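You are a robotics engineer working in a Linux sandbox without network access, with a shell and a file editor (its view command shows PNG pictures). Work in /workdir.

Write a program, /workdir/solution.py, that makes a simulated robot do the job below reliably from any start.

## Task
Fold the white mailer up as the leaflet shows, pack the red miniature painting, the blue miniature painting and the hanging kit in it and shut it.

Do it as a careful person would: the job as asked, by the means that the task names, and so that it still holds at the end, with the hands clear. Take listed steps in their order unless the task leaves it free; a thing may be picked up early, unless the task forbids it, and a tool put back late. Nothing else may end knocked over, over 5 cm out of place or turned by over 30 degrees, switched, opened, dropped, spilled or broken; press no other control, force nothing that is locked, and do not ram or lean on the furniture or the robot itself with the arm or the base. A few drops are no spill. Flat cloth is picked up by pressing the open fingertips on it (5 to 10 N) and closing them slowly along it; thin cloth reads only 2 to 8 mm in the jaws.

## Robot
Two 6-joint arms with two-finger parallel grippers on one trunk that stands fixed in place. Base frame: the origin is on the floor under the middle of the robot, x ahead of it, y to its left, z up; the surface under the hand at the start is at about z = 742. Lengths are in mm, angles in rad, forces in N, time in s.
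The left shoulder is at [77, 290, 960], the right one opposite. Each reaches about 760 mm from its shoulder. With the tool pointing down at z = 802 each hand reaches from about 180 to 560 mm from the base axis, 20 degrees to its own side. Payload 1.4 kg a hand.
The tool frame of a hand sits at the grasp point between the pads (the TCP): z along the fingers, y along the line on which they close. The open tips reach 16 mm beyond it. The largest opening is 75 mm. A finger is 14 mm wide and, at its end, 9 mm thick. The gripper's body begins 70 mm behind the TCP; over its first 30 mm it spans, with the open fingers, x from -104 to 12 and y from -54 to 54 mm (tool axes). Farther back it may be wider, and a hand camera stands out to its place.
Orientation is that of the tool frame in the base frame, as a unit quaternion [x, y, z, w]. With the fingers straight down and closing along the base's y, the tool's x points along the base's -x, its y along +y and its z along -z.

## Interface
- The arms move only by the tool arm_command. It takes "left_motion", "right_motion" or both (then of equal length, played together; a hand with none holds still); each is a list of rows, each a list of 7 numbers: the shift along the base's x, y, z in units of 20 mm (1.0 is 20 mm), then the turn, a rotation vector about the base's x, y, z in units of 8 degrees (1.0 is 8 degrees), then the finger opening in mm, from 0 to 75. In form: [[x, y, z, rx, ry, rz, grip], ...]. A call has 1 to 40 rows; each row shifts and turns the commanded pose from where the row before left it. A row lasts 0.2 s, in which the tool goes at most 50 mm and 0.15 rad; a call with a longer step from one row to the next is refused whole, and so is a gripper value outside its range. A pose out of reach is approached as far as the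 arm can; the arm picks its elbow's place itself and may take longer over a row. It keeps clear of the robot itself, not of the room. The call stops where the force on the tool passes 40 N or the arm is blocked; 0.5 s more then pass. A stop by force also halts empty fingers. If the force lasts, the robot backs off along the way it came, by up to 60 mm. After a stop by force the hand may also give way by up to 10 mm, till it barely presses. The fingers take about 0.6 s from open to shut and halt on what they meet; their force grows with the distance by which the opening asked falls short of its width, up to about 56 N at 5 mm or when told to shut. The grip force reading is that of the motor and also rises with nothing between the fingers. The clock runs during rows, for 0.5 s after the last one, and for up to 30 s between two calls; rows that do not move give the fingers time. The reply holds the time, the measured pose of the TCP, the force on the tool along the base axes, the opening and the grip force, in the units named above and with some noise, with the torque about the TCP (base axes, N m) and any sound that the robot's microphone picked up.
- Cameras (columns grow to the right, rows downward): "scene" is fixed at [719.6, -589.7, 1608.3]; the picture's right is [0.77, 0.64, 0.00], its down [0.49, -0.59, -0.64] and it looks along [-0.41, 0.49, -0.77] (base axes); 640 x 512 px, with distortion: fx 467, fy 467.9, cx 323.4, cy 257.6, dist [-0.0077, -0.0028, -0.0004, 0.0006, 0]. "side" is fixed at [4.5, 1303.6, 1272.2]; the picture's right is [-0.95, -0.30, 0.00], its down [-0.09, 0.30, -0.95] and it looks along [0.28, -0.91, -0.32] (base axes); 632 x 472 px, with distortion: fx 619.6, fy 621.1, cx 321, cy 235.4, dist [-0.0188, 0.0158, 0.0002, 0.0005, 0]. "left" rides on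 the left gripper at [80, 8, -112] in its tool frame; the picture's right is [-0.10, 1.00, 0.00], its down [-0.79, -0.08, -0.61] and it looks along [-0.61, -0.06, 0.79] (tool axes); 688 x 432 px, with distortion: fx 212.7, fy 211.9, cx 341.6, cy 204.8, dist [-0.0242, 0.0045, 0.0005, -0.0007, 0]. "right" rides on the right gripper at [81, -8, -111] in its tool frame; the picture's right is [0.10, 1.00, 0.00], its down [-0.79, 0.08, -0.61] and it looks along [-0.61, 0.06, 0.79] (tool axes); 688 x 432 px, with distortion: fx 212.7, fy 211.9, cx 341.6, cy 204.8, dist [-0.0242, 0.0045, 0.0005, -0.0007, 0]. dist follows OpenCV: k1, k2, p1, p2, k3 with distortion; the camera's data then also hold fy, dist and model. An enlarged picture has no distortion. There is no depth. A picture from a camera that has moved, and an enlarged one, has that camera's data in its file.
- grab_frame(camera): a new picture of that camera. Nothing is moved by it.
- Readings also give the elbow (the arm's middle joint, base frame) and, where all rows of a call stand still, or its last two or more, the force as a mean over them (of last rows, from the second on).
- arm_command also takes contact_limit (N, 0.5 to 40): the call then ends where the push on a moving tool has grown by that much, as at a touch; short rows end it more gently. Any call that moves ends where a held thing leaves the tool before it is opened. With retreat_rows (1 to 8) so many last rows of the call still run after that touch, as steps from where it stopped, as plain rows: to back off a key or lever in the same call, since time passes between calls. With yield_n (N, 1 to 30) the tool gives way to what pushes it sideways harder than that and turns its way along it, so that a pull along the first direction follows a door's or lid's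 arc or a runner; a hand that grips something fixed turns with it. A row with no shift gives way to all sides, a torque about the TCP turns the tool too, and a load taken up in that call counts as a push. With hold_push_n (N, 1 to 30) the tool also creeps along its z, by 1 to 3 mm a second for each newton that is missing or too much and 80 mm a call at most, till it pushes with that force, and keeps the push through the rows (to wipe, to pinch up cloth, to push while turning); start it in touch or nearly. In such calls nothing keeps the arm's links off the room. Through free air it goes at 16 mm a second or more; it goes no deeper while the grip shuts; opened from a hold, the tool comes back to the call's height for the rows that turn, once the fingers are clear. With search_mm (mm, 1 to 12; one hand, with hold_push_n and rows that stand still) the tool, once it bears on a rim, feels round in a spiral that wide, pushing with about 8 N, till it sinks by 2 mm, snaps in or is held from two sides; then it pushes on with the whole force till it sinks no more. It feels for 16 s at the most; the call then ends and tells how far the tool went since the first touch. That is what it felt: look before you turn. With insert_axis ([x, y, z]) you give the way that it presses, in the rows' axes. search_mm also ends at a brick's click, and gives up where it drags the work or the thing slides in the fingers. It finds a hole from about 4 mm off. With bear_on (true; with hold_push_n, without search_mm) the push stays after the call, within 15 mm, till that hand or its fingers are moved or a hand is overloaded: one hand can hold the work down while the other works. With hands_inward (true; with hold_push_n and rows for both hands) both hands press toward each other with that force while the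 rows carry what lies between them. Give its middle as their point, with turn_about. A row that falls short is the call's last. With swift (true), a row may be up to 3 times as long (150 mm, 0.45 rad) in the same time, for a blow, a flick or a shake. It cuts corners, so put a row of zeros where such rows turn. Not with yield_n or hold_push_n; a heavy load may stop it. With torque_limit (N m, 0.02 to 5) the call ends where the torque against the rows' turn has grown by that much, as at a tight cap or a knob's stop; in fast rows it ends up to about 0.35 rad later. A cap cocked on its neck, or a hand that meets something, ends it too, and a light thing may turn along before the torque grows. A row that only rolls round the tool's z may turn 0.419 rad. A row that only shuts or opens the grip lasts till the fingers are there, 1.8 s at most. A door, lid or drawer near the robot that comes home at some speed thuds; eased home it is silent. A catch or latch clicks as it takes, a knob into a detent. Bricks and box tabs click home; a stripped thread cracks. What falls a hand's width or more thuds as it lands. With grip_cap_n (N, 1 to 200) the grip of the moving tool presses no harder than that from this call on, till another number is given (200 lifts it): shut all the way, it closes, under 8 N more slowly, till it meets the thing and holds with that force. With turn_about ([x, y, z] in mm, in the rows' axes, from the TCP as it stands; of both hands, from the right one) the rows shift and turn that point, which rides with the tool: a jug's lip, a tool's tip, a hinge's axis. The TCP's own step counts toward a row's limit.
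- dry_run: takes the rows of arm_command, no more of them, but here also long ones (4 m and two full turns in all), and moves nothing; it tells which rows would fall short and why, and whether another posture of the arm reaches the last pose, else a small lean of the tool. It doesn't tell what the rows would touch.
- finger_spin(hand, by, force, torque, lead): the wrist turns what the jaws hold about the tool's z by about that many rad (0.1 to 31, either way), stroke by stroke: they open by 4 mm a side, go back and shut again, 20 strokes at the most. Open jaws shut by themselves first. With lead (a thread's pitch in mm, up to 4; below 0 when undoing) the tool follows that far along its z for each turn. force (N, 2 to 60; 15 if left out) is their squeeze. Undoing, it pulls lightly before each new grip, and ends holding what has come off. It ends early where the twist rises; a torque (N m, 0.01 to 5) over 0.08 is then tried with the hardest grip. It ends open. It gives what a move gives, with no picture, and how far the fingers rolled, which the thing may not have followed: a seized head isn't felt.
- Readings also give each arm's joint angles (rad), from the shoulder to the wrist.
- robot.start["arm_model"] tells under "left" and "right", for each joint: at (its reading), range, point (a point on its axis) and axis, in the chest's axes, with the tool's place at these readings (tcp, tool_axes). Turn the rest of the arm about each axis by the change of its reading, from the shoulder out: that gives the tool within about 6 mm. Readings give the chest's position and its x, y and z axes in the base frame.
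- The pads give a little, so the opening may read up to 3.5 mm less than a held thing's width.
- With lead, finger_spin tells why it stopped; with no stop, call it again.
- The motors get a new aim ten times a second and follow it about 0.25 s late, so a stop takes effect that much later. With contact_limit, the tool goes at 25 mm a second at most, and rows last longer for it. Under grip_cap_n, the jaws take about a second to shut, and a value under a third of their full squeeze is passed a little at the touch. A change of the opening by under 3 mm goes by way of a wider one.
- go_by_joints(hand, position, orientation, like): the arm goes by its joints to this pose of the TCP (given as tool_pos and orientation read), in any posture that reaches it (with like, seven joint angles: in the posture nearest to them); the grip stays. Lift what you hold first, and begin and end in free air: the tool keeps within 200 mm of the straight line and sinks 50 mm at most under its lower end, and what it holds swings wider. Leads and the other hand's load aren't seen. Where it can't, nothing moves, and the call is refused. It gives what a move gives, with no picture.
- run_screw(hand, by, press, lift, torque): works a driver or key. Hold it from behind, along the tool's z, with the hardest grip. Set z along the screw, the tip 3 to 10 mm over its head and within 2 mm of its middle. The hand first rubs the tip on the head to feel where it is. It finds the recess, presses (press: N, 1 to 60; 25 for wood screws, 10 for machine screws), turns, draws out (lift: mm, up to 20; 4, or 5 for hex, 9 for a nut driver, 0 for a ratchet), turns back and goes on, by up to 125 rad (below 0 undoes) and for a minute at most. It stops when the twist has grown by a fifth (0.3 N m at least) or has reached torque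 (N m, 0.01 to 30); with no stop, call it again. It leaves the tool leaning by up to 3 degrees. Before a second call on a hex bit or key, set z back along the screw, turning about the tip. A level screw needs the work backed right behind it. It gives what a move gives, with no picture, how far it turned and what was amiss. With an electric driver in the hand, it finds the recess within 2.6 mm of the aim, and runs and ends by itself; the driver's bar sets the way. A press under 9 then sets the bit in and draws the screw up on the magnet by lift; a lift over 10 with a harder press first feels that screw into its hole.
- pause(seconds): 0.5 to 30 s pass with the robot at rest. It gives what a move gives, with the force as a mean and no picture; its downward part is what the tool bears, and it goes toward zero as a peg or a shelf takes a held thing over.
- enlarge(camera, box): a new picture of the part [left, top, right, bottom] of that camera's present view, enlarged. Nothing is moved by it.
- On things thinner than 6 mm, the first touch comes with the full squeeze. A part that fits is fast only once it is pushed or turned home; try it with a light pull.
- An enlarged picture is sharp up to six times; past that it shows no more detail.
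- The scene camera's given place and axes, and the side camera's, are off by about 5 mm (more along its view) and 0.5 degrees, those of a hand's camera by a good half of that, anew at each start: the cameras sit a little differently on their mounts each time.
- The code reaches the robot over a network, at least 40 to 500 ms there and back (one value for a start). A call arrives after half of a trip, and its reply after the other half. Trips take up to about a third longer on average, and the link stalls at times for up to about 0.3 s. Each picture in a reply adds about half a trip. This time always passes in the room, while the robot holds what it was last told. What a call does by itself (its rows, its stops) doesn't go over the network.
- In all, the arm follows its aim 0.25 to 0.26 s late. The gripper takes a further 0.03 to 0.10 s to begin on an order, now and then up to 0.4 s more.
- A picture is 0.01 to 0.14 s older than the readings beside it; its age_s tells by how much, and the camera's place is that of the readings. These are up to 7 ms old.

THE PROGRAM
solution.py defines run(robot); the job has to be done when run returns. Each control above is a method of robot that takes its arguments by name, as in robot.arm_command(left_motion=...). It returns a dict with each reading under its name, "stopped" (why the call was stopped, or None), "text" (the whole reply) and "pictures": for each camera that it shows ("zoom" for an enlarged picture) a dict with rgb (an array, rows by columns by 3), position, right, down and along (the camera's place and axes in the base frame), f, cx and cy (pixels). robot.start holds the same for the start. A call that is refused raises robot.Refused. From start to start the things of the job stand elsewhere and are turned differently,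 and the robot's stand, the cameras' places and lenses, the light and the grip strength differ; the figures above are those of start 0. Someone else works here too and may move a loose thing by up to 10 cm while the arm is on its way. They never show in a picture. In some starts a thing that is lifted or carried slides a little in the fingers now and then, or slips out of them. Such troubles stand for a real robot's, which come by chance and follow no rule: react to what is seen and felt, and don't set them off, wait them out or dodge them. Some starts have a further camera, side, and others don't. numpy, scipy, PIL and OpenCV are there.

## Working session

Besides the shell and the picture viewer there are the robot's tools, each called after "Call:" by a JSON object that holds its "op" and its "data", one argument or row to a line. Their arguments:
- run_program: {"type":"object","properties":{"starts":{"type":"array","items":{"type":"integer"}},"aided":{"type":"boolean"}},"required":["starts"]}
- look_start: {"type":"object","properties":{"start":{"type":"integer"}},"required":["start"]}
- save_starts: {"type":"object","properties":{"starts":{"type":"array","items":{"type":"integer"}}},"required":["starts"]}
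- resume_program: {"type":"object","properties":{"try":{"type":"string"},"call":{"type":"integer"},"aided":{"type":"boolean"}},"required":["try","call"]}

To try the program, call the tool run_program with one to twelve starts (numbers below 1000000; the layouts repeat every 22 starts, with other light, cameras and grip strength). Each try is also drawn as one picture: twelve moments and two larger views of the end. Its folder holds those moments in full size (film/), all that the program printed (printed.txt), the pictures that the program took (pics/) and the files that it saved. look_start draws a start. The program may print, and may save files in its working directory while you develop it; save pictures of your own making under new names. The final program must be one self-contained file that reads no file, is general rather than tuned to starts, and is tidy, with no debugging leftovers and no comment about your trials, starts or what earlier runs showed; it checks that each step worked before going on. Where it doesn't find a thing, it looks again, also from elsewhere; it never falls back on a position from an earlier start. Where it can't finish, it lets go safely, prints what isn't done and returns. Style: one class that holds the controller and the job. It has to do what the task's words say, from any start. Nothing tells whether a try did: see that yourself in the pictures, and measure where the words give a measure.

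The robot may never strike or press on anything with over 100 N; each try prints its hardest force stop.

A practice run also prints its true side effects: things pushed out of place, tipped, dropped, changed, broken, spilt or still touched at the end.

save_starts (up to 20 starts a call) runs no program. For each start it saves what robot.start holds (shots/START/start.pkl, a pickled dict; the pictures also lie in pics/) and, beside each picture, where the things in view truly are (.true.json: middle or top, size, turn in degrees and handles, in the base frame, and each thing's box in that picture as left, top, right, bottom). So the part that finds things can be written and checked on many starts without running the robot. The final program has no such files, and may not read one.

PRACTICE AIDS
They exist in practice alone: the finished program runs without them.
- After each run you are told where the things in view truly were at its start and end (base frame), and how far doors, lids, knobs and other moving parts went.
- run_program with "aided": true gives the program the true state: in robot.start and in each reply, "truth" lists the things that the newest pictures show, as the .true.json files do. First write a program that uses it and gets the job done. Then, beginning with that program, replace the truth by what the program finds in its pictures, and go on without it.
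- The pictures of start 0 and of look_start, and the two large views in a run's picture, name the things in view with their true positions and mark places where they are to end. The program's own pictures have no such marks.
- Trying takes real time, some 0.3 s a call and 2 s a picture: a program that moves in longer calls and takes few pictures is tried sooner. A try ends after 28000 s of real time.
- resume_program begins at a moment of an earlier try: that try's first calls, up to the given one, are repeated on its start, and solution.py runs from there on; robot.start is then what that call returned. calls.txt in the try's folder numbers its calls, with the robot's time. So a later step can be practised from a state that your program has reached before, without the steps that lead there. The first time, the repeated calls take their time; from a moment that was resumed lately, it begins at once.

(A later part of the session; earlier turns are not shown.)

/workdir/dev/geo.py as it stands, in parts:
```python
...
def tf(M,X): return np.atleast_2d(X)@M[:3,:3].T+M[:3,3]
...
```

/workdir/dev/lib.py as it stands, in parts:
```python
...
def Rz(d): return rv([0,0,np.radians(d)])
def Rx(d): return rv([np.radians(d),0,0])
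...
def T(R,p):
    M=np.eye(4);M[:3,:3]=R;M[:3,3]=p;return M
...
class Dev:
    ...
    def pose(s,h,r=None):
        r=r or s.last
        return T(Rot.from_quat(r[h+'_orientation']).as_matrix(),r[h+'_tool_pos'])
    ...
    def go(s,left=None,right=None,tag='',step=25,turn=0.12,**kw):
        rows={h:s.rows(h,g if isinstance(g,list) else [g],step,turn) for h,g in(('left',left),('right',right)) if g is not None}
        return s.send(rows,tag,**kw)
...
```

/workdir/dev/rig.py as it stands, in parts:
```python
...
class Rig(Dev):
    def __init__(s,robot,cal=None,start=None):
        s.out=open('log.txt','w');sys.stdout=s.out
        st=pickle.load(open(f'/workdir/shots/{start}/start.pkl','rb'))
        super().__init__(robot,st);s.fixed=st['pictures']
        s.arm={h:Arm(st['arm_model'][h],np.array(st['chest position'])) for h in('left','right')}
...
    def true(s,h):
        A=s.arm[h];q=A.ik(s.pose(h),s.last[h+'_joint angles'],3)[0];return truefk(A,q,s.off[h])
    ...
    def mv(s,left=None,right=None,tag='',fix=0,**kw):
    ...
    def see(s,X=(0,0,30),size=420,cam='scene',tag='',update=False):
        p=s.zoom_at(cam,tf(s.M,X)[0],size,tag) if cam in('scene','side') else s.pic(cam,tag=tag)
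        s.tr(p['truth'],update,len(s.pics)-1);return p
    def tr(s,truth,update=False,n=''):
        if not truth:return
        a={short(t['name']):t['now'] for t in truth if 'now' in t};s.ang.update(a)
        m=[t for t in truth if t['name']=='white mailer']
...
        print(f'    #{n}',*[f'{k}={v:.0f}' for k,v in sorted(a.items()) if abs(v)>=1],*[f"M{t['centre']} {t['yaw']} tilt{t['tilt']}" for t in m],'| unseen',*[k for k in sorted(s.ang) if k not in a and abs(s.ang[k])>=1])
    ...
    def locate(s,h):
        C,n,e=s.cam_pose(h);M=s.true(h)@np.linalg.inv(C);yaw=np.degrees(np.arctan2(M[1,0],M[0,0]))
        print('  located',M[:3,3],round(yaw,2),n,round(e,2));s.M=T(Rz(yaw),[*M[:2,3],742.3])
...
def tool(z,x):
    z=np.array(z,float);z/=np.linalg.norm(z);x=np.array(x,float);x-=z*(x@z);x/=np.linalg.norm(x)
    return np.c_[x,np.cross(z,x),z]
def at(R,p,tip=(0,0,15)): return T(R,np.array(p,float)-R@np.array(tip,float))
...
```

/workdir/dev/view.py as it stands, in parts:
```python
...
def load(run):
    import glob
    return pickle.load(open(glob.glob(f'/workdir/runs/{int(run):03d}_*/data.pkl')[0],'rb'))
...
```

View /tmp/v.png

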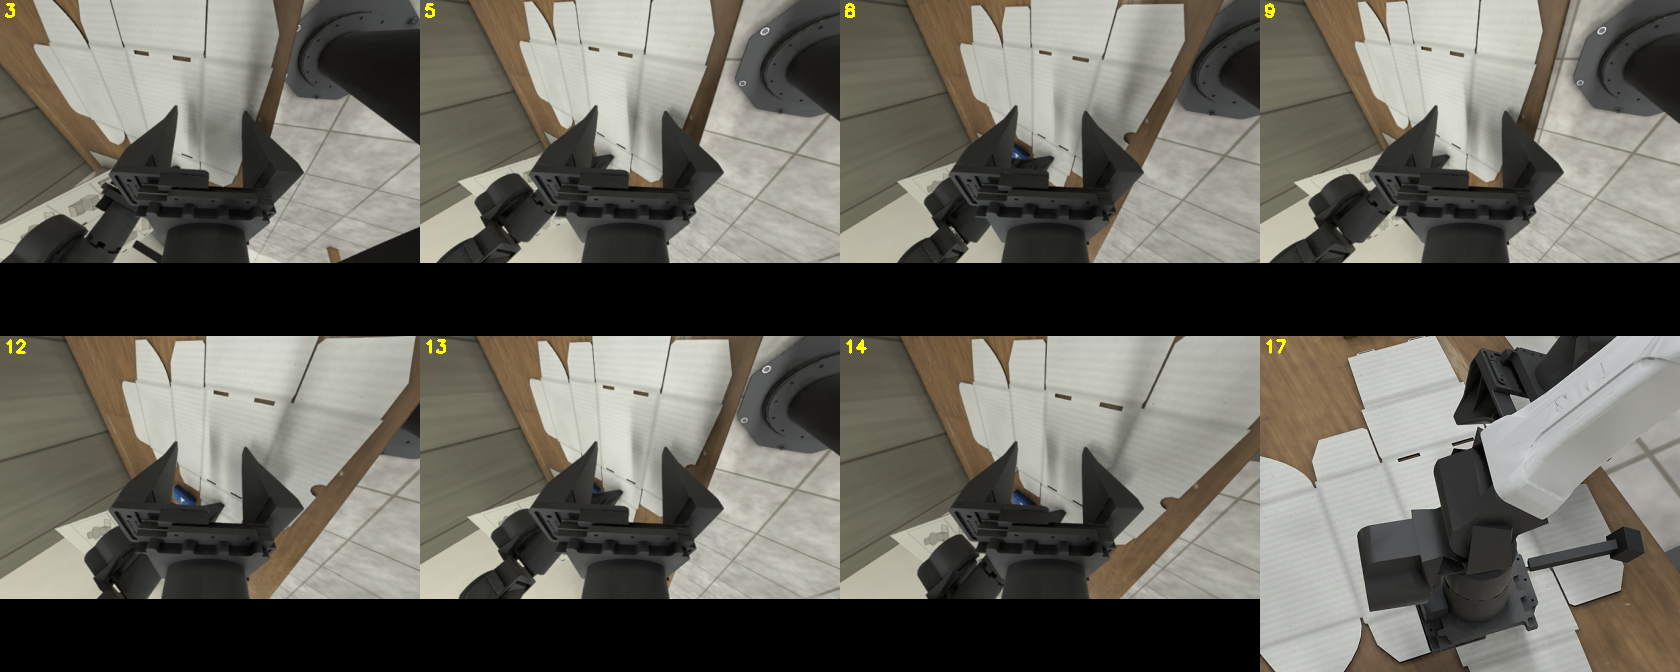

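```bash
cd /workdir; ls; ls dev runs; cat dev/lib.py; cat dev/rig.py
```

```text
dev
pics
runs
shots
solution.py
start0
summ.py
v
dev:
__pycache__
cal33.pkl
cal37.pkl
geo.py
lib.py
outl.py
rect.py
rig.py
t1.py
t2.py
t3.py
t4.py
t5.py
t6.py
t7.py
view.py

runs:
003_start18
004_start1
005_start1
006_start1
007_start33
007_start37
008_start33
009_start33
010_start33
011_start33
012_start33
013_start33
import numpy as np, pickle, cv2, time
from scipy.spatial.transform import Rotation as Rot
np.set_printoptions(precision=1,suppress=True,linewidth=160)
def rv(v): return cv2.Rodrigues(np.array(v,float))[0]
def logR(R): return Rot.from_matrix(R).as_rotvec()
def Rz(d): return rv([0,0,np.radians(d)])
def Rx(d): return rv([np.radians(d),0,0])
def Ry(d): return rv([0,np.radians(d),0])
DOWN=np.diag([-1.,1,-1])
def T(R,p):
    M=np.eye(4);M[:3,:3]=R;M[:3,3]=p;return M
def camT(p):
    R=np.array([p['right'],p['down'],p['along']]).T
    u,_,v=np.linalg.svd(R);return T(u@v,p['position'])
def project(p,X,C=None):
    C=camT(p) if C is None else C
    Y=(np.atleast_2d(X)-C[:3,3])@C[:3,:3]
    x,y=Y[:,0]/Y[:,2],Y[:,1]/Y[:,2]
    if 'dist' in p:
        k1,k2,p1,p2,k3=p['dist'];r=x*x+y*y;g=1+k1*r+k2*r*r+k3*r**3
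        x,y=x*g+2*p1*x*y+p2*(r+2*x*x),y*g+p1*(r+2*y*y)+2*p2*x*y
    return np.c_[p['f']*x+p['cx'],p.get('fy',p['f'])*y+p['cy']]
class Arm:
    def __init__(s,model,chest):
        s.at=np.array(model['at']);s.rng=np.array(model['range']);s.pt=np.array(model['point'])+chest;s.ax=np.array(model['axis'])
        R=np.array(model['tool_axes']).T;u,_,v=np.linalg.svd(R)
        s.T0=T(u@v,np.array(model['tcp'])+chest);s.J=[0,1,3,4,5,6]
    def fk(s,q,jac=False):
        M=np.eye(4);A=[];P=[]
        for j in s.J:
            a=s.ax[j]/np.linalg.norm(s.ax[j])
            A.append(M[:3,:3]@a);P.append(M[:3,:3]@s.pt[j]+M[:3,3])
            R=rv(a*(q[j]-s.at[j]));M=M@T(R,s.pt[j]-R@s.pt[j])
        M=M@s.T0
        if jac:
            A=np.array(A);P=np.array(P)
            return M,np.vstack([np.cross(A,M[:3,3]-P).T,A.T]),P
        return M
    def ik(s,G,q0,n=40):
        q=np.array(q0,float)
        for i in range(n):
            M,J,_=s.fk(q,True)
            e=np.r_[G[:3,3]-M[:3,3],200*logR(G[:3,:3]@M[:3,:3].T)];J[3:]*=200
            if np.linalg.norm(e)<0.05:break
            d=np.linalg.solve(J.T@J+25*np.eye(6),J.T@e);d*=min(1,0.4/np.abs(d).max())
            q[s.J]+=d;q=np.clip(q,s.rng[:,0],s.rng[:,1])
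        return q,np.linalg.norm(e)
class Dev:
    def __init__(s,robot,model=None):
        s.r=robot;s.last=robot.start;s.log=[];s.pics=[]
        st=robot.start
        if 'arm_model' not in st: st=model
        s.arm={h:Arm(st['arm_model'][h],np.array(st['chest position'])) for h in('left','right')}
        s.cmd={h:s.pose(h) for h in('left','right')};s.grip={h:min(75,s.last[h+'_width']) for h in s.cmd}
    def pose(s,h,r=None):
        r=r or s.last
        return T(Rot.from_quat(r[h+'_orientation']).as_matrix(),r[h+'_tool_pos'])
    def rows(s,h,goals,step=25,turn=0.12):
        out=[];A=s.cmd[h];g=s.grip[h]
        for G in goals:
            if isinstance(G,tuple):G,g=G
            d=G[:3,3]-A[:3,3];w=logR(G[:3,:3]@A[:3,:3].T)
            n=int(max(1,np.ceil(np.linalg.norm(d)/step),np.ceil(np.linalg.norm(w)/turn)))
            out+=[[*(d/n/20),*(np.degrees(w)/n/8),g]]*n;A=G
        return out
    def send(s,rows,tag='',quiet=False,**kw):
        n=max(len(v) for v in rows.values())
        for h in rows: rows[h]=rows[h]+[[0]*6+[rows[h][-1][6]]]*(n-len(rows[h]))
        for i in range(0,n,40):
            r=s.r.arm_command(**{h+'_motion':[[float(x) for x in w] for w in v[i:i+40]] for h,v in rows.items()},**kw);s.last=r
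            for h,v in rows.items():
                for w in v[i:i+40]:
                    s.cmd[h]=T(rv(np.radians(np.array(w[3:6])*8))@s.cmd[h][:3,:3],s.cmd[h][:3,3]+20*np.array(w[:3]));s.grip[h]=w[6]
            if r['stopped']:
                for h in rows:s.cmd[h]=s.pose(h)
                break
        s.log.append((tag,{k:v for k,v in r.items() if k!='pictures'},{h:s.cmd[h].copy() for h in s.cmd}))
        if not quiet or r['stopped']:
            print(f"[{r['time']}] {tag}",*[f"{h[0]}:{np.array(r[h+'_tool_pos'])} e{s.pose(h)[:3,3]-s.cmd[h][:3,3]} F{np.array(r.get(h+'_mean force',r[h+'_ft_force']))} w{r[h+'_width']}" for h in rows],r['stopped'] or '',[l for l in r['text'].split('\n') if 'sound' in l or 'short' in l or 'hear' in l] or '')
        return r
    def go(s,left=None,right=None,tag='',step=25,turn=0.12,**kw):
        rows={h:s.rows(h,g if isinstance(g,list) else [g],step,turn) for h,g in(('left',left),('right',right)) if g is not None}
        return s.send(rows,tag,**kw)
    def pic(s,cam,box=None,tag=''):
        r=s.r.grab_frame(camera=cam) if box is None else s.r.enlarge(camera=cam,box=[int(b) for b in box])
        p=list(r['pictures'].values())[0];p=dict(p,cam=cam,tag=tag,truth=r.get('truth'),state={k:v for k,v in s.last.items() if k not in('pictures','truth','text')})
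        s.pics.append(p);return p
    def zoom_at(s,cam,X,size,tag=''):
        p=s.fixed[cam];u=project(p,X)[0];d=np.linalg.norm(np.array(X)-p['position']);w=size*p['f']/d/2
        H,W=p['rgb'].shape[:2];h=w*H/W
        u=np.clip(u,[w,h],[W-w,H-h])
        return s.pic(cam,[u[0]-w,u[1]-h,u[0]+w,u[1]+h],tag)
    def save(s): pickle.dump(dict(log=s.log,pics=s.pics),open('data.pkl','wb'))
from geo import *
import sys,os
SH={'front wall':'F','back wall':'B','lid':'L','lid flap':'T','tuck flap':'T'}
def short(n):
    n=n.replace('white mailer','').strip()
    return SH.get(n,''.join(w[0] for w in n.split()))
def grav(A,q):
    M,J,P=A.fk(q,True);g=np.array([0,0,-1.]);c=M[:3,3]-M[:3,2]*110-M[:3,0]*44
    W=np.array([(c-P[j])+(j<3)*(P[3]-P[j])+(j<2)*(P[2]-P[j])*1.3 for j in range(6)])
    return (J[3:].T*np.cross(W,g)).sum(1)/100
def truefk(A,q,x,tau=None):
    qq=np.array(q,float);qq[A.J]+=np.radians(x[:6]+x[12:18]*(grav(A,q) if tau is None else tau))
    R=rv(np.radians(x[18:21]));c=np.array([400,0,742.])
    return T(R,c-R@c+x[21:24])@A.fk(qq)
class Rig(Dev):
    def __init__(s,robot,cal=None,start=None):
        s.out=open('log.txt','w');sys.stdout=s.out
        st=pickle.load(open(f'/workdir/shots/{start}/start.pkl','rb'))
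        super().__init__(robot,st);s.fixed=st['pictures']
        s.arm={h:Arm(st['arm_model'][h],np.array(st['chest position'])) for h in('left','right')}
        s.off=cal or pickle.load(open(f'/workdir/dev/cal{start}.pkl','rb'));s.q={h:np.array(s.last[h+'_joint angles']) for h in s.arm};s.M=np.eye(4);s.ang={}
    def true(s,h):
        A=s.arm[h];q=A.ik(s.pose(h),s.last[h+'_joint angles'],3)[0];return truefk(A,q,s.off[h])
    def tocmd(s,h,G):
        A=s.arm[h];q=s.q[h];C=G
        for i in range(3):
            q,e=A.ik(C,q);C=G@np.linalg.inv(truefk(A,q,s.off[h]))@A.fk(q)
        s.q[h]=q.copy()
        if e>1: print('  IK short',h,round(e,1),q)
        return C
    def mv(s,left=None,right=None,tag='',fix=0,**kw):
        "goals in the mailer frame"
        G={}
        for h,g in(('left',left),('right',right)):
            if g is None:continue
            g=g if isinstance(g,list) else [g]
            G[h]=[(s.tocmd(h,s.M@x[0]),x[1]) if isinstance(x,tuple) else s.tocmd(h,s.M@x) for x in g]
        r=s.go(**G,tag=tag,quiet=True,**kw)
        for i in range(fix):
            N={}
            for h in G:
                g=G[h][-1];g=g[0] if isinstance(g,tuple) else g
                N[h]=s.cmd[h].copy();N[h][:3,3]+=g[:3,3]-s.pose(h)[:3,3]
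            r=s.go(**N,tag=tag,quiet=True)
        s.rep(tag,G)
        return r
    def rep(s,tag,hands=('left','right')):
        r=s.last;Mi=np.linalg.inv(s.M)
        print(f"[{r['time']}] {tag}",*[f"{h[0]}:{(Mi@s.true(h))[:3,3]} e{Mi[:3,:3]@(s.pose(h)[:3,3]-s.cmd[h][:3,3])} F{Mi[:3,:3]@np.array(r.get(h+'_mean force',r[h+'_ft_force']))} w{r[h+'_width']}" for h in hands],r['stopped'] or '',[l for l in r['text'].split('\n') if 'sound' in l or 'short' in l or 'hear' in l] or '')
    def see(s,X=(0,0,30),size=420,cam='scene',tag='',update=False):
        p=s.zoom_at(cam,tf(s.M,X)[0],size,tag) if cam in('scene','side') else s.pic(cam,tag=tag)
        s.tr(p['truth'],update,len(s.pics)-1);return p
    def tr(s,truth,update=False,n=''):
        if not truth:return
        a={short(t['name']):t['now'] for t in truth if 'now' in t};s.ang.update(a)
        m=[t for t in truth if t['name']=='white mailer']
        if m and update:s.M=T(Rz(m[0]['yaw']),[*m[0]['centre'][:2],742.3])
        print(f'    #{n}',*[f'{k}={v:.0f}' for k,v in sorted(a.items()) if abs(v)>=1],*[f"M{t['centre']} {t['yaw']} tilt{t['tilt']}" for t in m],'| unseen',*[k for k in sorted(s.ang) if k not in a and abs(s.ang[k])>=1])
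    def cam_pose(s,h,z=2.0):
        "true tool pose in the mailer frame from the hand camera"
        p=s.pic(h,tag='pose');x=s.off[h];mo=s.off['mount'+h]@T(rv(np.radians(x[6:9])),x[9:12])
        C,n,e,_=fit_cam(p,s.M,z,s.true(h)@mo);return np.linalg.inv(s.M)@C@np.linalg.inv(mo),n,e
    def locate(s,h):
        C,n,e=s.cam_pose(h);M=s.true(h)@np.linalg.inv(C);yaw=np.degrees(np.arctan2(M[1,0],M[0,0]))
        print('  located',M[:3,3],round(yaw,2),n,round(e,2));s.M=T(Rz(yaw),[*M[:2,3],742.3])
    def drag(s,goal,a=(-130,0),b=(130,0),press=22):
        RL=tool([0,0,-1],[0,-1,0]);M0=s.M.copy();D=np.linalg.inv(M0)@goal
        s.mv(left=(at(RL,[*a,25]),0),right=(at(RL,[*b,25]),0),tag='above')
        s.mv(left=at(RL,[*a,-press]),right=at(RL,[*b,-press]),tag='press',step=10)
        yaw=np.degrees(np.arctan2(D[1,0],D[0,0]));I=[T(Rz(yaw*t),D[:3,3]*t) for t in np.linspace(0,1,9)[1:]]
        s.mv(left=[i@at(RL,[*a,-press]) for i in I],right=[i@at(RL,[*b,-press]) for i in I],tag='drag',step=10)
        s.mv(left=(D@at(RL,[*a,60]),0),right=(D@at(RL,[*b,60]),0),tag='up',step=10);s.M=goal
        s.mv(left=(at(RL,[-150,-40,120]),75),right=(at(RL,[60,-40,120]),75),tag='look');s.locate('right')
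    def save(s): super().save();s.out.flush()
def tool(z,x):
    z=np.array(z,float);z/=np.linalg.norm(z);x=np.array(x,float);x-=z*(x@z);x/=np.linalg.norm(x)
    return np.c_[x,np.cross(z,x),z]
def at(R,p,tip=(0,0,15)): return T(R,np.array(p,float)-R@np.array(tip,float))
CAL1={'left':np.radians([0.73,-0.51,0.92,-1.57,1.84,-0.86]),'right':np.radians([-0.33,-0.78,1.79,-2.05,-0.57,-0.19])}
```

```bash
cd /workdir; cat dev/geo.py; cat dev/view.py; cat v; cat solution.py
```

```text
from lib import *
HALF=[(0,-118.6),(5.4,-120),(9.6,-124),(11.1,-129.6),(90.3,-129.6),(90.3,-127.5),(117.5,-125.8),(142.2,-111.8),(142.2,-64.2),(138.3,-60.3),(138.3,-58),(166.8,-58),(166.8,-53.7),(244,-50.7),(244,-41),(247,-38.5),(247,-21),(244,-18.5),(244,18.5),(247,21),(247,38.5),(244,41),(244,50.7),(166.8,53.7),(166.8,58),(138.3,58),(138.3,60.3),(142.2,64.2),(142.2,111.8),(117.5,125.8),(90.3,127.6),(90.3,130.2),(82.6,130.2),(82.6,132.8),(92.7,134.3),(105,139),(113,144),(121,150.6),(135,164.8),(146,179.6),(145.8,210.8),(82.6,233.6),(82.6,240.5),(77.3,240.5),(77.3,286.3),(76,293),(71.3,300.7),(64,305.6),(55,307.3)]
OUT=np.array(HALF+[(-x,y) for x,y in HALF[:0:-1]],float)
def samples(poly,step=4):
    P=[];N=[]
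    for a,b in zip(poly,np.roll(poly,-1,0)):
        L=np.linalg.norm(b-a)
        if L<5:continue
        n=max(1,int(L/step));t=(np.arange(n)+.5)/n
        P+=list(a+t[:,None]*(b-a));N+=[np.array([(b-a)[1],-(b-a)[0]])/L]*n
    return np.array(P),np.array(N)
def draw(im,u,col=(0,255,0),closed=True):
    if np.abs(u).max()<1e5: cv2.polylines(im,[np.round(u*16).astype(np.int32)],closed,col,1,cv2.LINE_AA,4)
from scipy.optimize import least_squares
from scipy.ndimage import map_coordinates
SP,SN=samples(OUT)
def tf(M,X): return np.atleast_2d(X)@M[:3,:3].T+M[:3,3]
def edge_match(p,C,X,X2,rng):
    """X on the edge, X2 just outside. returns idx, found px, normals"""
    im=p['rgb'].astype(np.float32);H,W=im.shape[:2]
    u=project(p,X,C);n=project(p,X2,C)-u
    front=((X-C[:3,3])@C[:3,2])>20
    t=project(p,X+np.cross([0,0,1],X2-X),C)-u
    nn=np.c_[t[:,1],-t[:,0]];nn*=np.sign((nn*n).sum(1))[:,None];nn/=np.linalg.norm(nn,axis=1)[:,None]
    ok=front&(u[:,0]>3)&(u[:,0]<W-4)&(u[:,1]>3)&(u[:,1]<H-4)
    s=np.arange(-rng-4,rng+4.01,0.5);Q=u[:,None]+s[None,:,None]*nn[:,None]
    V=np.stack([map_coordinates(im[...,c],[Q[...,1],Q[...,0]],order=1,mode='nearest') for c in range(3)],-1)
    B=V[...,2];wood=(V[...,0]-V[...,2])/(V.sum(-1)+10)
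    g=B[:,6:-10]-B[:,10:-6];inner=wood[:,2:-14];outer=wood[:,16:]
    g=np.where((outer>0.10)&(inner<0.08),g,0)
    k=g.argmax(1);i=np.arange(len(k));ok&=(g[i,k]>25)&(k>0)&(k<g.shape[1]-1);k=np.clip(k,1,g.shape[1]-2)
    G=B[:,6:-10]-B[:,10:-6]
    a,b,c=G[i,k-1],G[i,k],G[i,k+1];off=np.clip((a-c)/(2*(a-2*b+c)-1e-6),-1,1)
    d=s[8:-8][k]+off*.5
    return np.where(ok)[0],(u+d[:,None]*nn)[ok],nn[ok]
def fit_cam(p,M,z=2.0,C=None):
    C=camT(p) if C is None else C
    X=tf(M,np.c_[SP,np.full(len(SP),z)]);X2=tf(M,np.c_[SP+SN,np.full(len(SP),z)])
    for rng in(25,15,8,4,3):
        i,u,n=edge_match(p,C,X,X2,rng)
        f=lambda x:((project(p,X[i],C@T(rv(x[:3]/200),x[3:]))-u)*n).sum(1)
        r=least_squares(f,np.zeros(6),loss='cauchy',f_scale=rng/6);C=C@T(rv(r.x[:3]/200),r.x[3:])
    return C,len(i),np.median(np.abs(r.fun)),(X[i],u,n)
import sys; sys.path.insert(0,'/workdir/dev')
from lib import *
def load(run):
    import glob
    return pickle.load(open(glob.glob(f'/workdir/runs/{int(run):03d}_*/data.pkl')[0],'rb'))
def sheet(ims,cols=3,w=None,name='/tmp/v.png',labels=None):
    w=w or min(640,1920//cols);h=int(w*max(i.shape[0]/i.shape[1] for i in ims))
    rows=-(-len(ims)//cols);S=np.zeros((rows*h,cols*w,3),np.uint8)
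    for k,im in enumerate(ims):
        im=cv2.resize(np.ascontiguousarray(im),(w,min(h,int(w*im.shape[0]/im.shape[1]))),interpolation=cv2.INTER_AREA)
        cv2.putText(im,str(labels[k] if labels else k),(4,16),0,0.55,(255,255,0),2)
        S[k//cols*h:k//cols*h+im.shape[0],k%cols*w:k%cols*w+w]=im
    cv2.imwrite(name,S[...,::-1])
if __name__=='__main__':
    D=load(sys.argv[1]);P=D['pics']
    idx=list(range(len(P)))
    if len(sys.argv)>2 and sys.argv[2]!='all':
        a=sys.argv[2]
        idx=eval('idx['+a+']') if ':' in a else ([int(x) for x in a.split(',')] if a[0] in '-0123456789' else [i for i in idx if a in P[i]['tag'] or a==P[i]['cam']])
    cols=int(sys.argv[3]) if len(sys.argv)>3 else 3
    sheet([P[i]['rgb'] for i in idx],cols,int(sys.argv[4]) if len(sys.argv)>4 else None,labels=[f"{i} {P[i]['tag']}" for i in idx])
#!/bin/bash
# usage: v [pics] [cols] [w]  -- latest run
r=$(ls -d /workdir/runs/* | tail -1); n=$(basename $r | cut -d_ -f1); echo $r
[ -z "$Q" ] && cat $r/log.txt | tail -${N:-80}
python3 /workdir/dev/view.py $((10#$n)) "${1:-all}" ${2:-4} ${3:-420}
import sys; sys.path.insert(0,'/workdir/dev')
from rig import *
def run(robot):
    d=Rig(robot,None,33); d.tr(robot.start['truth'],True)
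    try: job(d)
    finally: d.save()
def job(d):
    d.drag(T(Rz(-90),[450,10,742.3]))
    RL=tool([.2,0,-1],[0,-1,0])
    R0=tool([0,0,-1],[1,0,0]); tip=(0,37.5,16)
    def P(a,r,t): return at(Rx(t)@R0,[40,-56.5-r*np.cos(np.radians(a)),1+r*np.sin(np.radians(a))],tip)
    def rep(): print('    tip',tf(np.linalg.inv(d.M)@d.true('right'),tip));d.see(cam='right')
    d.mv(left=(at(RL,[-135,-10,25]),0),right=at(Rx(7)@R0,[40,-136,20],tip),fix=1,tag='above')
    d.mv(left=at(RL,[-135,-10,-40]),right=at(Rx(7)@R0,[40,-136,-4],tip),tag='hold',step=8)
    d.mv(right=P(-5,50,7),tag='in',step=3);rep()
    for a,t in ((8,10),(16,22),(25,35),(40,35)):
        d.mv(right=P(a,50,t),tag=f'a{a}',step=1.5,turn=.04);rep()
    a0=40
    for a in (60,90,110,130,150):
        d.mv(right=[P(x,55,35 if x<100 else 35) for x in np.arange(a0,a+1,10)],tag=f'a{a}',step=10);rep()
        a0=max(20,a-70)
        d.mv(right=[P(x,55,35) for x in np.arange(a,a0-1,-10)],tag=f'back',step=10);rep()
    d.r.pause(seconds=20);rep();d.see()
```

View /workdir/start0/pics/000_scene.png

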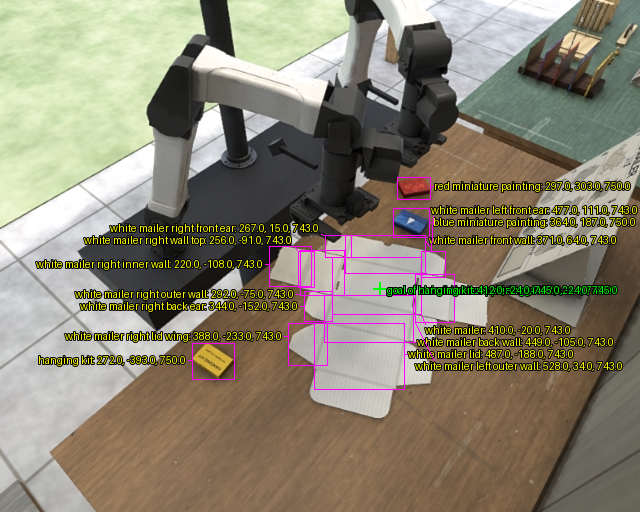

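```bash
cd /workdir; cat runs/013_start33/log.txt | head -30; python3 - <<'E'
import json,glob
t=json.load(open('shots/33/pics/000_scene.true.json')) if glob.glob('shots/33/pics/000_scene.true.json') else None
print(glob.glob('shots/33/*'),glob.glob('shots/33/pics/*'))
for x in (t if isinstance(t,list) else t['things']): print(x)
E
```

```text
    # M[418.0, 12.0, 743.0] -104.0 tilt0 | unseen
[4.5] above l:[-129.6   -0.2   40.6] e[ 0.4 -0.2  0.5] F[-1.8 -9.   0.8] w0.1 r:[129.4  -3.   41.3] e[-0.6 -3.   1.3] F[-0.7 -0.9  0.3] w0.0  
[6.3] press l:[-129.7    1.    18.8] e[ 0.   1.  25.8] F[-1.3 -4.6 10.8] w0.1 r:[128.4  -0.3  18. ] e[-1.5 -0.2 24.9] F[ 3.4 -4.5 13. ] w0.0  
[8.8] drag l:[-129.7    2.6   19.5] e[ 2.   2.6 26.6] F[0.3 1.8 8.1] w0.1 r:[127.9  22.9  18.3] e[  8.1 -39.6  26.9] F[ 4.6 -9.   9.3] w0.0  
[11.3] up l:[-131.2   -2.3   70.6] e[ 0.7 -2.4 -4.3] F[-0.3 -6.8 -1.2] w0.1 r:[118.9  59.7  71.6] e[-1.4 -3.3 -3.3] F[-0.2 -0.8 -1.2] w0.0  
[12.8] look l:[-149.6  -41.3  131.5] e[ 0.4 -1.3 -3.4] F[ 2.1  6.6 -0.2] w74.6 r:[ 61.4 -39.9 131.7] e[ 1.4  0.1 -3.3] F[-6.6  9.   0.3] w75.1  
  located [428.1   9.  743.8] -100.57 278 0.19
[17.3] above l:[-138.4  -10.2   39.7] e[-0.5 -1.3  1.5] F[ 0.1 -1.8  1. ] w0.0 r:[  40.5 -101.    39.8] e[ 1.6 -1.2 -2. ] F[ 0.3  0.2 -0.5] w75.1  
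[19.7] hold l:[-136.7   -8.1   18.5] e[ 0.9  2.1 43.8] F[-2.3 -6.4 18.1] w0.0 r:[ 38.  -99.4  21.1] e[-1.9  1.3  4.5] F[-0.   0.1  2.3] w75.1  
[22.4] in r:[ 40.3 -89.1  18.1] e[  0.5 -17.8   1.4] F[ 3.4 -4.6  2.5] w75.1  
    tip [[  40.5 -125.5   -0.1]]
    #1 M[429.0, 9.0, 743.0] -100.0 tilt0 | unseen
[25.3] a8 r:[ 43.5 -85.6  21.6] e[  3.6 -13.7  -8.2] F[-2.6 -1.1 -0.8] w75.1  
    tip [[  44.  -121.     1.5]]
    #2 M[433.0, 7.0, 744.0] -99.0 tilt0 | unseen
[28.3] a16 r:[ 42.  -76.6  40. ] e[ 2.  -0.8 -3.6] F[-1.2  0.4 -0.7] w75.1  
    tip [[  42.3 -105.7   11.5]]
    #3 F=1 M[434.0, 7.0, 743.0] -98.0 tilt0 | unseen
[31.4] a25 r:[ 41.5 -80.3  53.6] e[ 1.5 -0.  -3.1] F[0.8 0.5 0.4] w75.1  
    tip [[  41.8 -102.1   19.2]]
    #4 F=1 M[434.0, 7.0, 743.0] -98.0 tilt0 | unseen
[34.2] a40 r:[ 41.1 -74.7  62.6] e[ 1.1 -1.4 -5.2] F[-0.   0.1 -3.9] w75.1  
    tip [[ 41.2 -96.3  28. ]]
    #5 F=1 M[434.0, 7.0, 743.0] -98.0 tilt0 | unseen
[36.0] a60 r:[ 41.9 -62.3  78.5] e[ 1.8  0.2 -4.7] F[ 4.9 -2.9  0.9] w75.1  
    tip [[ 42.2 -83.8  43.9]]
    #6 F=1 M[434.0, 7.0, 743.0] -98.0 tilt0 | unseen
[38.1] back r:[ 40.3 -85.1  54.7] e[0.3 1.5 0.2] F[-0.5  0.7  0.6] w75.1  
    tip [[  40.4 -106.9   20.3]]
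    #7 F=1 M[434.0, 7.0, 743.0] -98.0 tilt0 | unseen
['shots/33/start.pkl', 'shots/33/pics'] ['shots/33/pics/000_scene.png', 'shots/33/pics/000_left.json', 'shots/33/pics/000_left.png', 'shots/33/pics/000_side.true.json', 'shots/33/pics/000_scene.json', 'shots/33/pics/000_scene.true.json', 'shots/33/pics/000_right.true.json', 'shots/33/pics/000_right.png', 'shots/33/pics/000_left.true.json', 'shots/33/pics/000_side.json', 'shots/33/pics/000_right.json', 'shots/33/pics/000_side.png']
{'name': 'white mailer', 'centre': [418.0, 12.0, 743.0], 'size': [186.0, 113.0, 3.0], 'yaw': -104.0, 'tilt': 0, 'foot_top_z': [742.0, 745.0], 'box': [282, 196, 339, 257]}
{'name': 'red miniature painting', 'centre': [507.0, 312.0, 750.0], 'size': [75.0, 52.0, 16.0], 'yaw': -134.0, 'tilt': 0, 'foot_top_z': [742.0, 758.0], 'box': [320, 311, 349, 347]}
{'name': 'white mailer inside', 'top': [422.0, 11.0, 745.0], 'size': [142.0, 86.0], 'yaw': -104.0}
{'name': 'blue miniature painting', 'centre': [572.0, 193.0, 750.0], 'size': [75.0, 52.0, 16.0], 'yaw': -17.0, 'tilt': 0, 'foot_top_z': [742.0, 758.0], 'box': [271, 287, 305, 314]}
{'name': 'hanging kit', 'centre': [402.0, -290.0, 750.0], 'size': [70.0, 44.0, 16.0], 'yaw': 173.0, 'tilt': 0, 'foot_top_z': [742.0, 758.0], 'box': [256, 143, 282, 162]}
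{'name': 'white mailer right front ear', 'centre': [301.0, -78.0, 743.0], 'handles': [[300.0, -98.0, 743.0]], 'moves': 'turns', 'axis': [-0.97, 0.24, 0.0], 'pivot': [305.0, -53.0, 743.0], 'now': -0.0, 'shut_open': [90.0, 0.0], 'box': [318, 179, 345, 196]}
{'name': 'white mailer right outer wall', 'centre': [387.0, -114.0, 743.0], 'moves': 'turns', 'axis': [-0.97, 0.24, 0.0], 'pivot': [395.0, -79.0, 743.0], 'now': -0.0, 'shut_open': [90.0, 0.0], 'box': [277, 177, 321, 203]}
{'name': 'white mailer right wall top', 'centre': [377.0, -153.0, 743.0], 'moves': 'turns', 'axis': [-0.97, 0.24, 0.0], 'pivot': [378.0, -150.0, 743.0], 'now': 0.0, 'shut_open': [90.0, 0.0], 'box': [278, 176, 314, 184]}
{'name': 'white mailer front wall', 'centre': [328.0, 34.0, 743.0], 'moves': 'turns', 'axis': [0.24, 0.97, 0.0], 'pivot': [363.0, 25.0, 743.0], 'now': 0.0, 'shut_open': [90.0, 0.0], 'box': [322, 191, 365, 247]}
{'name': 'white mailer right inner wall', 'centre': [368.0, -191.0, 743.0], 'handles': [[361.0, -219.0, 743.0]], 'moves': 'turns', 'axis': [-0.97, 0.24, 0.0], 'pivot': [376.0, -156.0, 743.0], 'now': 0.0, 'shut_open': [90.0, 0.0], 'box': [275, 159, 314, 182]}
{'name': 'white mailer right back ear', 'centre': [479.0, -122.0, 743.0], 'handles': [[471.0, -140.0, 743.0]], 'moves': 'turns', 'axis': [-0.97, 0.24, 0.0], 'pivot': [487.0, -98.0, 743.0], 'now': 0.0, 'shut_open': [90.0, 0.0], 'box': [257, 191, 282, 209]}
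{'name': 'white mailer back wall', 'centre': [508.0, -11.0, 743.0], 'moves': 'turns', 'axis': [-0.24, -0.97, 0.0], 'pivot': [473.0, -2.0, 743.0], 'now': -0.0, 'shut_open': [90.0, 0.0], 'box': [257, 204, 297, 263]}
{'name': 'white mailer left front ear', 'centre': [356.0, 146.0, 743.0], 'handles': [[365.0, 163.0, 743.0]], 'moves': 'turns', 'axis': [0.97, -0.24, 0.0], 'pivot': [348.0, 122.0, 743.0], 'now': -0.0, 'shut_open': [90.0, 0.0], 'box': [340, 241, 366, 263]}
{'name': 'white mailer left outer wall', 'centre': [449.0, 138.0, 743.0], 'moves': 'turns', 'axis': [0.97, -0.24, 0.0], 'pivot': [440.0, 102.0, 743.0], 'now': -0.0, 'shut_open': [90.0, 0.0], 'box': [297, 248, 347, 282]}
{'name': 'white mailer right lid wing', 'centre': [570.0, -138.0, 743.0], 'handles': [[573.0, -169.0, 743.0]], 'moves': 'turns', 'axis': [-0.97, 0.24, 0.0], 'pivot': [575.0, -112.0, 743.0], 'now': 0.0, 'shut_open': [90.0, 0.0], 'box': [221, 198, 257, 219]}
{'name': 'white mailer left back ear', 'centre': [534.0, 102.0, 743.0], 'handles': [[535.0, 121.0, 743.0]], 'moves': 'turns', 'axis': [0.97, -0.24, 0.0], 'pivot': [530.0, 77.0, 743.0], 'now': 0.0, 'shut_open': [90.0, 0.0], 'box': [271, 256, 299, 277]}
```

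```bash
cd /workdir; python3 - <<'E'
s=open('dev/rig.py').read()
s=s.replace("def __init__(s,robot,cal=None,start=None):","def __init__(s,robot,cal=None,start=None,prev=None):")
s=s.replace("s.M=np.eye(4);s.ang={}\n","""s.M=np.eye(4);s.ang={}
        if prev:
            import glob
            D=pickle.load(open(glob.glob(f'/workdir/runs/{prev:03d}_*/data.pkl')[0],'rb'))
            L=[l for l in D['log'] if l[1]['time']<=robot.start['time']+0.05][-1]
            s.cmd={h:v.copy() for h,v in L[2].items()};s.grip=dict(L[3]);s.M=L[4].copy();s.last=dict(L[1],**robot.start)
            s.q={h:np.array(s.last[h+'_joint angles']) for h in s.arm};print('resumed',L[0],L[1]['time'],robot.start['time'])
""")
s=s.replace("    def save(s): super()","""    def tip(s,h,tip):
        P=np.linalg.inv(s.M)@s.true(h);print('    tip',tf(P,tip)[0],'z',np.degrees(np.arcsin(P[:2,2])))
    def save(s): super()""")
open('dev/rig.py','w').write(s)
s=open('dev/lib.py').read()
s=s.replace("{h:s.cmd[h].copy() for h in s.cmd}))","{h:s.cmd[h].copy() for h in s.cmd},dict(s.grip),getattr(s,'M',None)))")
s=s.replace("""            if r['stopped']:
                for h in rows:s.cmd[h]=s.pose(h)
                break""","""            if r['stopped'] or 'short' in r['text'] or 'would meet' in r['text']:
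                for h in rows:s.cmd[h]=s.pose(h)
                break""")
open('dev/lib.py','w').write(s)
E
cat > solution.py <<'E'
import sys; sys.path.insert(0,'/workdir/dev')
from rig import *
def run(robot):
    d=Rig(robot,None,33); d.tr(robot.start['truth'],True)
    try: job(d)
    finally: d.save()
def job(d):
    RD=tool([0,0,-1],[0,-1,0])
    # one-hand drag
    d.mv(right=(at(RD,[0,0,25]),75),tag='above',fix=1)
    d.mv(right=at(RD,[0,0,-12]),tag='press',step=10)
    goal=T(Rz(-90),[450,0,742.3]);D=np.linalg.inv(d.M)@goal
    d.mv(right=D@at(RD,[0,0,-12]),tag='drag',step=8,turn=.05,fix=0);d.see(cam='right')
    for i in range(2):
        e=goal@at(RD,[0,0,-12])@np.linalg.inv(d.true('right'));C=d.cmd['right'].copy()
        C[:2,3]+=(goal[:2,3]-d.true('right')[:2,3])*.8
        d.go(right=C,quiet=True,step=8);d.rep('more');d.see(cam='right')
    d.M=goal
    d.mv(right=at(RD,[0,0,60]),tag='up',step=10);d.mv(right=at(RD,[60,-60,120]),tag='look');d.locate('right');d.see(cam='right')
    RL=tool([.15,0,-1],[1,0,0])
    R0=tool([0,0,-1],[1,0,0]); tip=(0,37.5,16)
    def P(a,r,t): return at(Rx(t)@R0,[30,-56.5-r*np.cos(np.radians(a)),1+r*np.sin(np.radians(a))],tip)
    def rep(): d.tip('right',tip);d.see(cam='right')
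    RL=tool([.15,0,-1],[0,1,0])
    RL=tool([.15,0,-1],[0,-1,0])
    d.mv(left=(at(RL,[0,100,25]),75),right=at(Rx(5)@R0,[30,-138,20],tip),fix=1,tag='above')
    d.mv(left=at(RL,[0,100,-45]),right=at(Rx(5)@R0,[30,-138,-4],tip),tag='hold',step=8);rep()
    d.mv(right=P(-5,52,5),tag='in',step=3);rep()
    d.mv(right=[P(a,52,5+a*.3) for a in range(0,51,5)],tag='arc',step=5);rep()
    d.mv(right=P(30,90,20),tag='off',step=10);rep()
    d.r.pause(seconds=5);rep()
E
```

```text
(no output)
```

Call:
{"op": "run_program", "data": {
  "starts": [33],
  "aided": true
}}

```text
start 33: the program ran to its end; ended at 35 s after 25 calls; force stops 0; side effects: none; picture: runs/014_start33/film.png
truly, at the start (base frame, mm): white mailer middle [418.0, 12.0, 743.0], turned -104.0 degrees; red miniature painting middle [507.0, 312.0, 750.0], turned -134.0 degrees; white mailer inside top [422.0, 11.0, 745.0], turned -104.0 degrees; blue miniature painting middle [572.0, 193.0, 750.0], turned -17.0 degrees; hanging kit middle [402.0, -290.0, 750.0], turned 173.0 degrees; white mailer right front ear middle [301.0, -78.0, 743.0], turned to -0.0 degrees (shut 90.0, open 0.0); white mailer right outer wall middle [387.0, -114.0, 743.0], turned to -0.0 degrees (shut 90.0, open 0.0); white mailer right wall top middle [377.0, -153.0, 743.0], turned to 0.0 degrees (shut 90.0, open 0.0); white mailer front wall middle [328.0, 34.0, 743.0], turned to 0.0 degrees (shut 90.0, open 0.0); white mailer right inner wall middle [368.0, -191.0, 743.0], turned to 0.0 degrees (shut 90.0, open 0.0); white mailer right back ear middle [479.0, -122.0, 743.0], turned to 0.0 degrees (shut 90.0, open 0.0); white mailer back wall middle [508.0, -11.0, 743.0], turned to -0.0 degrees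 (shut 90.0, open 0.0); white mailer left front ear middle [356.0, 146.0, 743.0], turned to -0.0 degrees (shut 90.0, open 0.0); white mailer left outer wall middle [449.0, 138.0, 743.0], turned to -0.0 degrees (shut 90.0, open 0.0); white mailer right lid wing middle [570.0, -138.0, 743.0], turned to 0.0 degrees (shut 90.0, open 0.0); white mailer left back ear middle [534.0, 102.0, 743.0], turned to 0.0 degrees (shut 90.0, open 0.0)
truly, at the end (base frame, mm): white mailer middle [424.0, 5.0, 743.0], turned -103.0 degrees; red miniature painting middle [507.0, 312.0, 750.0], turned -134.0 degrees; white mailer inside top [428.0, 4.0, 745.0], turned -103.0 degrees; blue miniature painting middle [572.0, 193.0, 750.0], turned -17.0 degrees; hanging kit middle [402.0, -290.0, 750.0], turned 173.0 degrees; white mailer left back ear middle [538.0, 97.0, 744.0], turned to 0.0 degrees (shut 90.0, open 0.0); white mailer front wall middle [333.0, 25.0, 744.0], turned to 0.1 degrees (shut 90.0, open 0.0); white mailer left outer wall middle [452.0, 131.0, 744.0], turned to 0.0 degrees (shut 90.0, open 0.0); white mailer right front ear middle [309.0, -88.0, 744.0], turned to 0.0 degrees (shut 90.0, open 0.0); white mailer back wall middle [515.0, -16.0, 743.0], turned to -0.0 degrees (shut 90.0, open 0.0); white mailer left wall top middle [461.0, 170.0, 744.0], turned to 0.0 degrees (shut 90.0, open 0.0); white mailer left lid wing middle [627.0, 71.0, 744.0], turned to 0.0 degrees (shut 90.0, open 0.0); white mailer right outer wall middle [395.0, -122.0, 744.0], turned to 0.0 degrees (shut 90.0, open 0.0); white mailer left inner wall middle [470.0, 209.0, 744.0], turned to -0.0 degrees (shut 90.0, open 0.0); white mailer lid middle [604.0, -36.0, 744.0], turned to 0.0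 degrees (shut 90.0, open 0.0); white mailer left front ear middle [360.0, 137.0, 744.0], turned to 0.0 degrees (shut 90.0, open 0.0)
truly, parts that move: white mailer right front ear turns from 90 (shut) to 0 (open) degrees: -0 at the start, -0 to -0 on the way, 0 at the end; white mailer right outer wall turns from 90 (shut) to 0 (open) degrees: -0 at the start, -0 to -0 on the way, 0 at the end; white mailer right wall top turns from 90 (shut) to 0 (open) degrees: 0 at the start, 0 to 0 on the way, 0 at the end; white mailer front wall turns from 90 (shut) to 0 (open) degrees: 0 at the start, 0 to 0.1 on the way, 0.1 at the end; white mailer right inner wall turns from 90 (shut) to 0 (open) degrees: 0 at the start, 0 to 0 on the way, 0 at the end; white mailer right back ear turns from 90 (shut) to 0 (open) degrees: 0 at the start, 0 to 0 on the way, 0 at the end; white mailer back wall turns from 90 (shut) to 0 (open) degrees: -0 at the start, -0 to -0 on the way, -0 at the end; white mailer left front ear turns from 90 (shut) to 0 (open) degrees: -0 at the start, -0 to -0 on the way, 0 at the end
```

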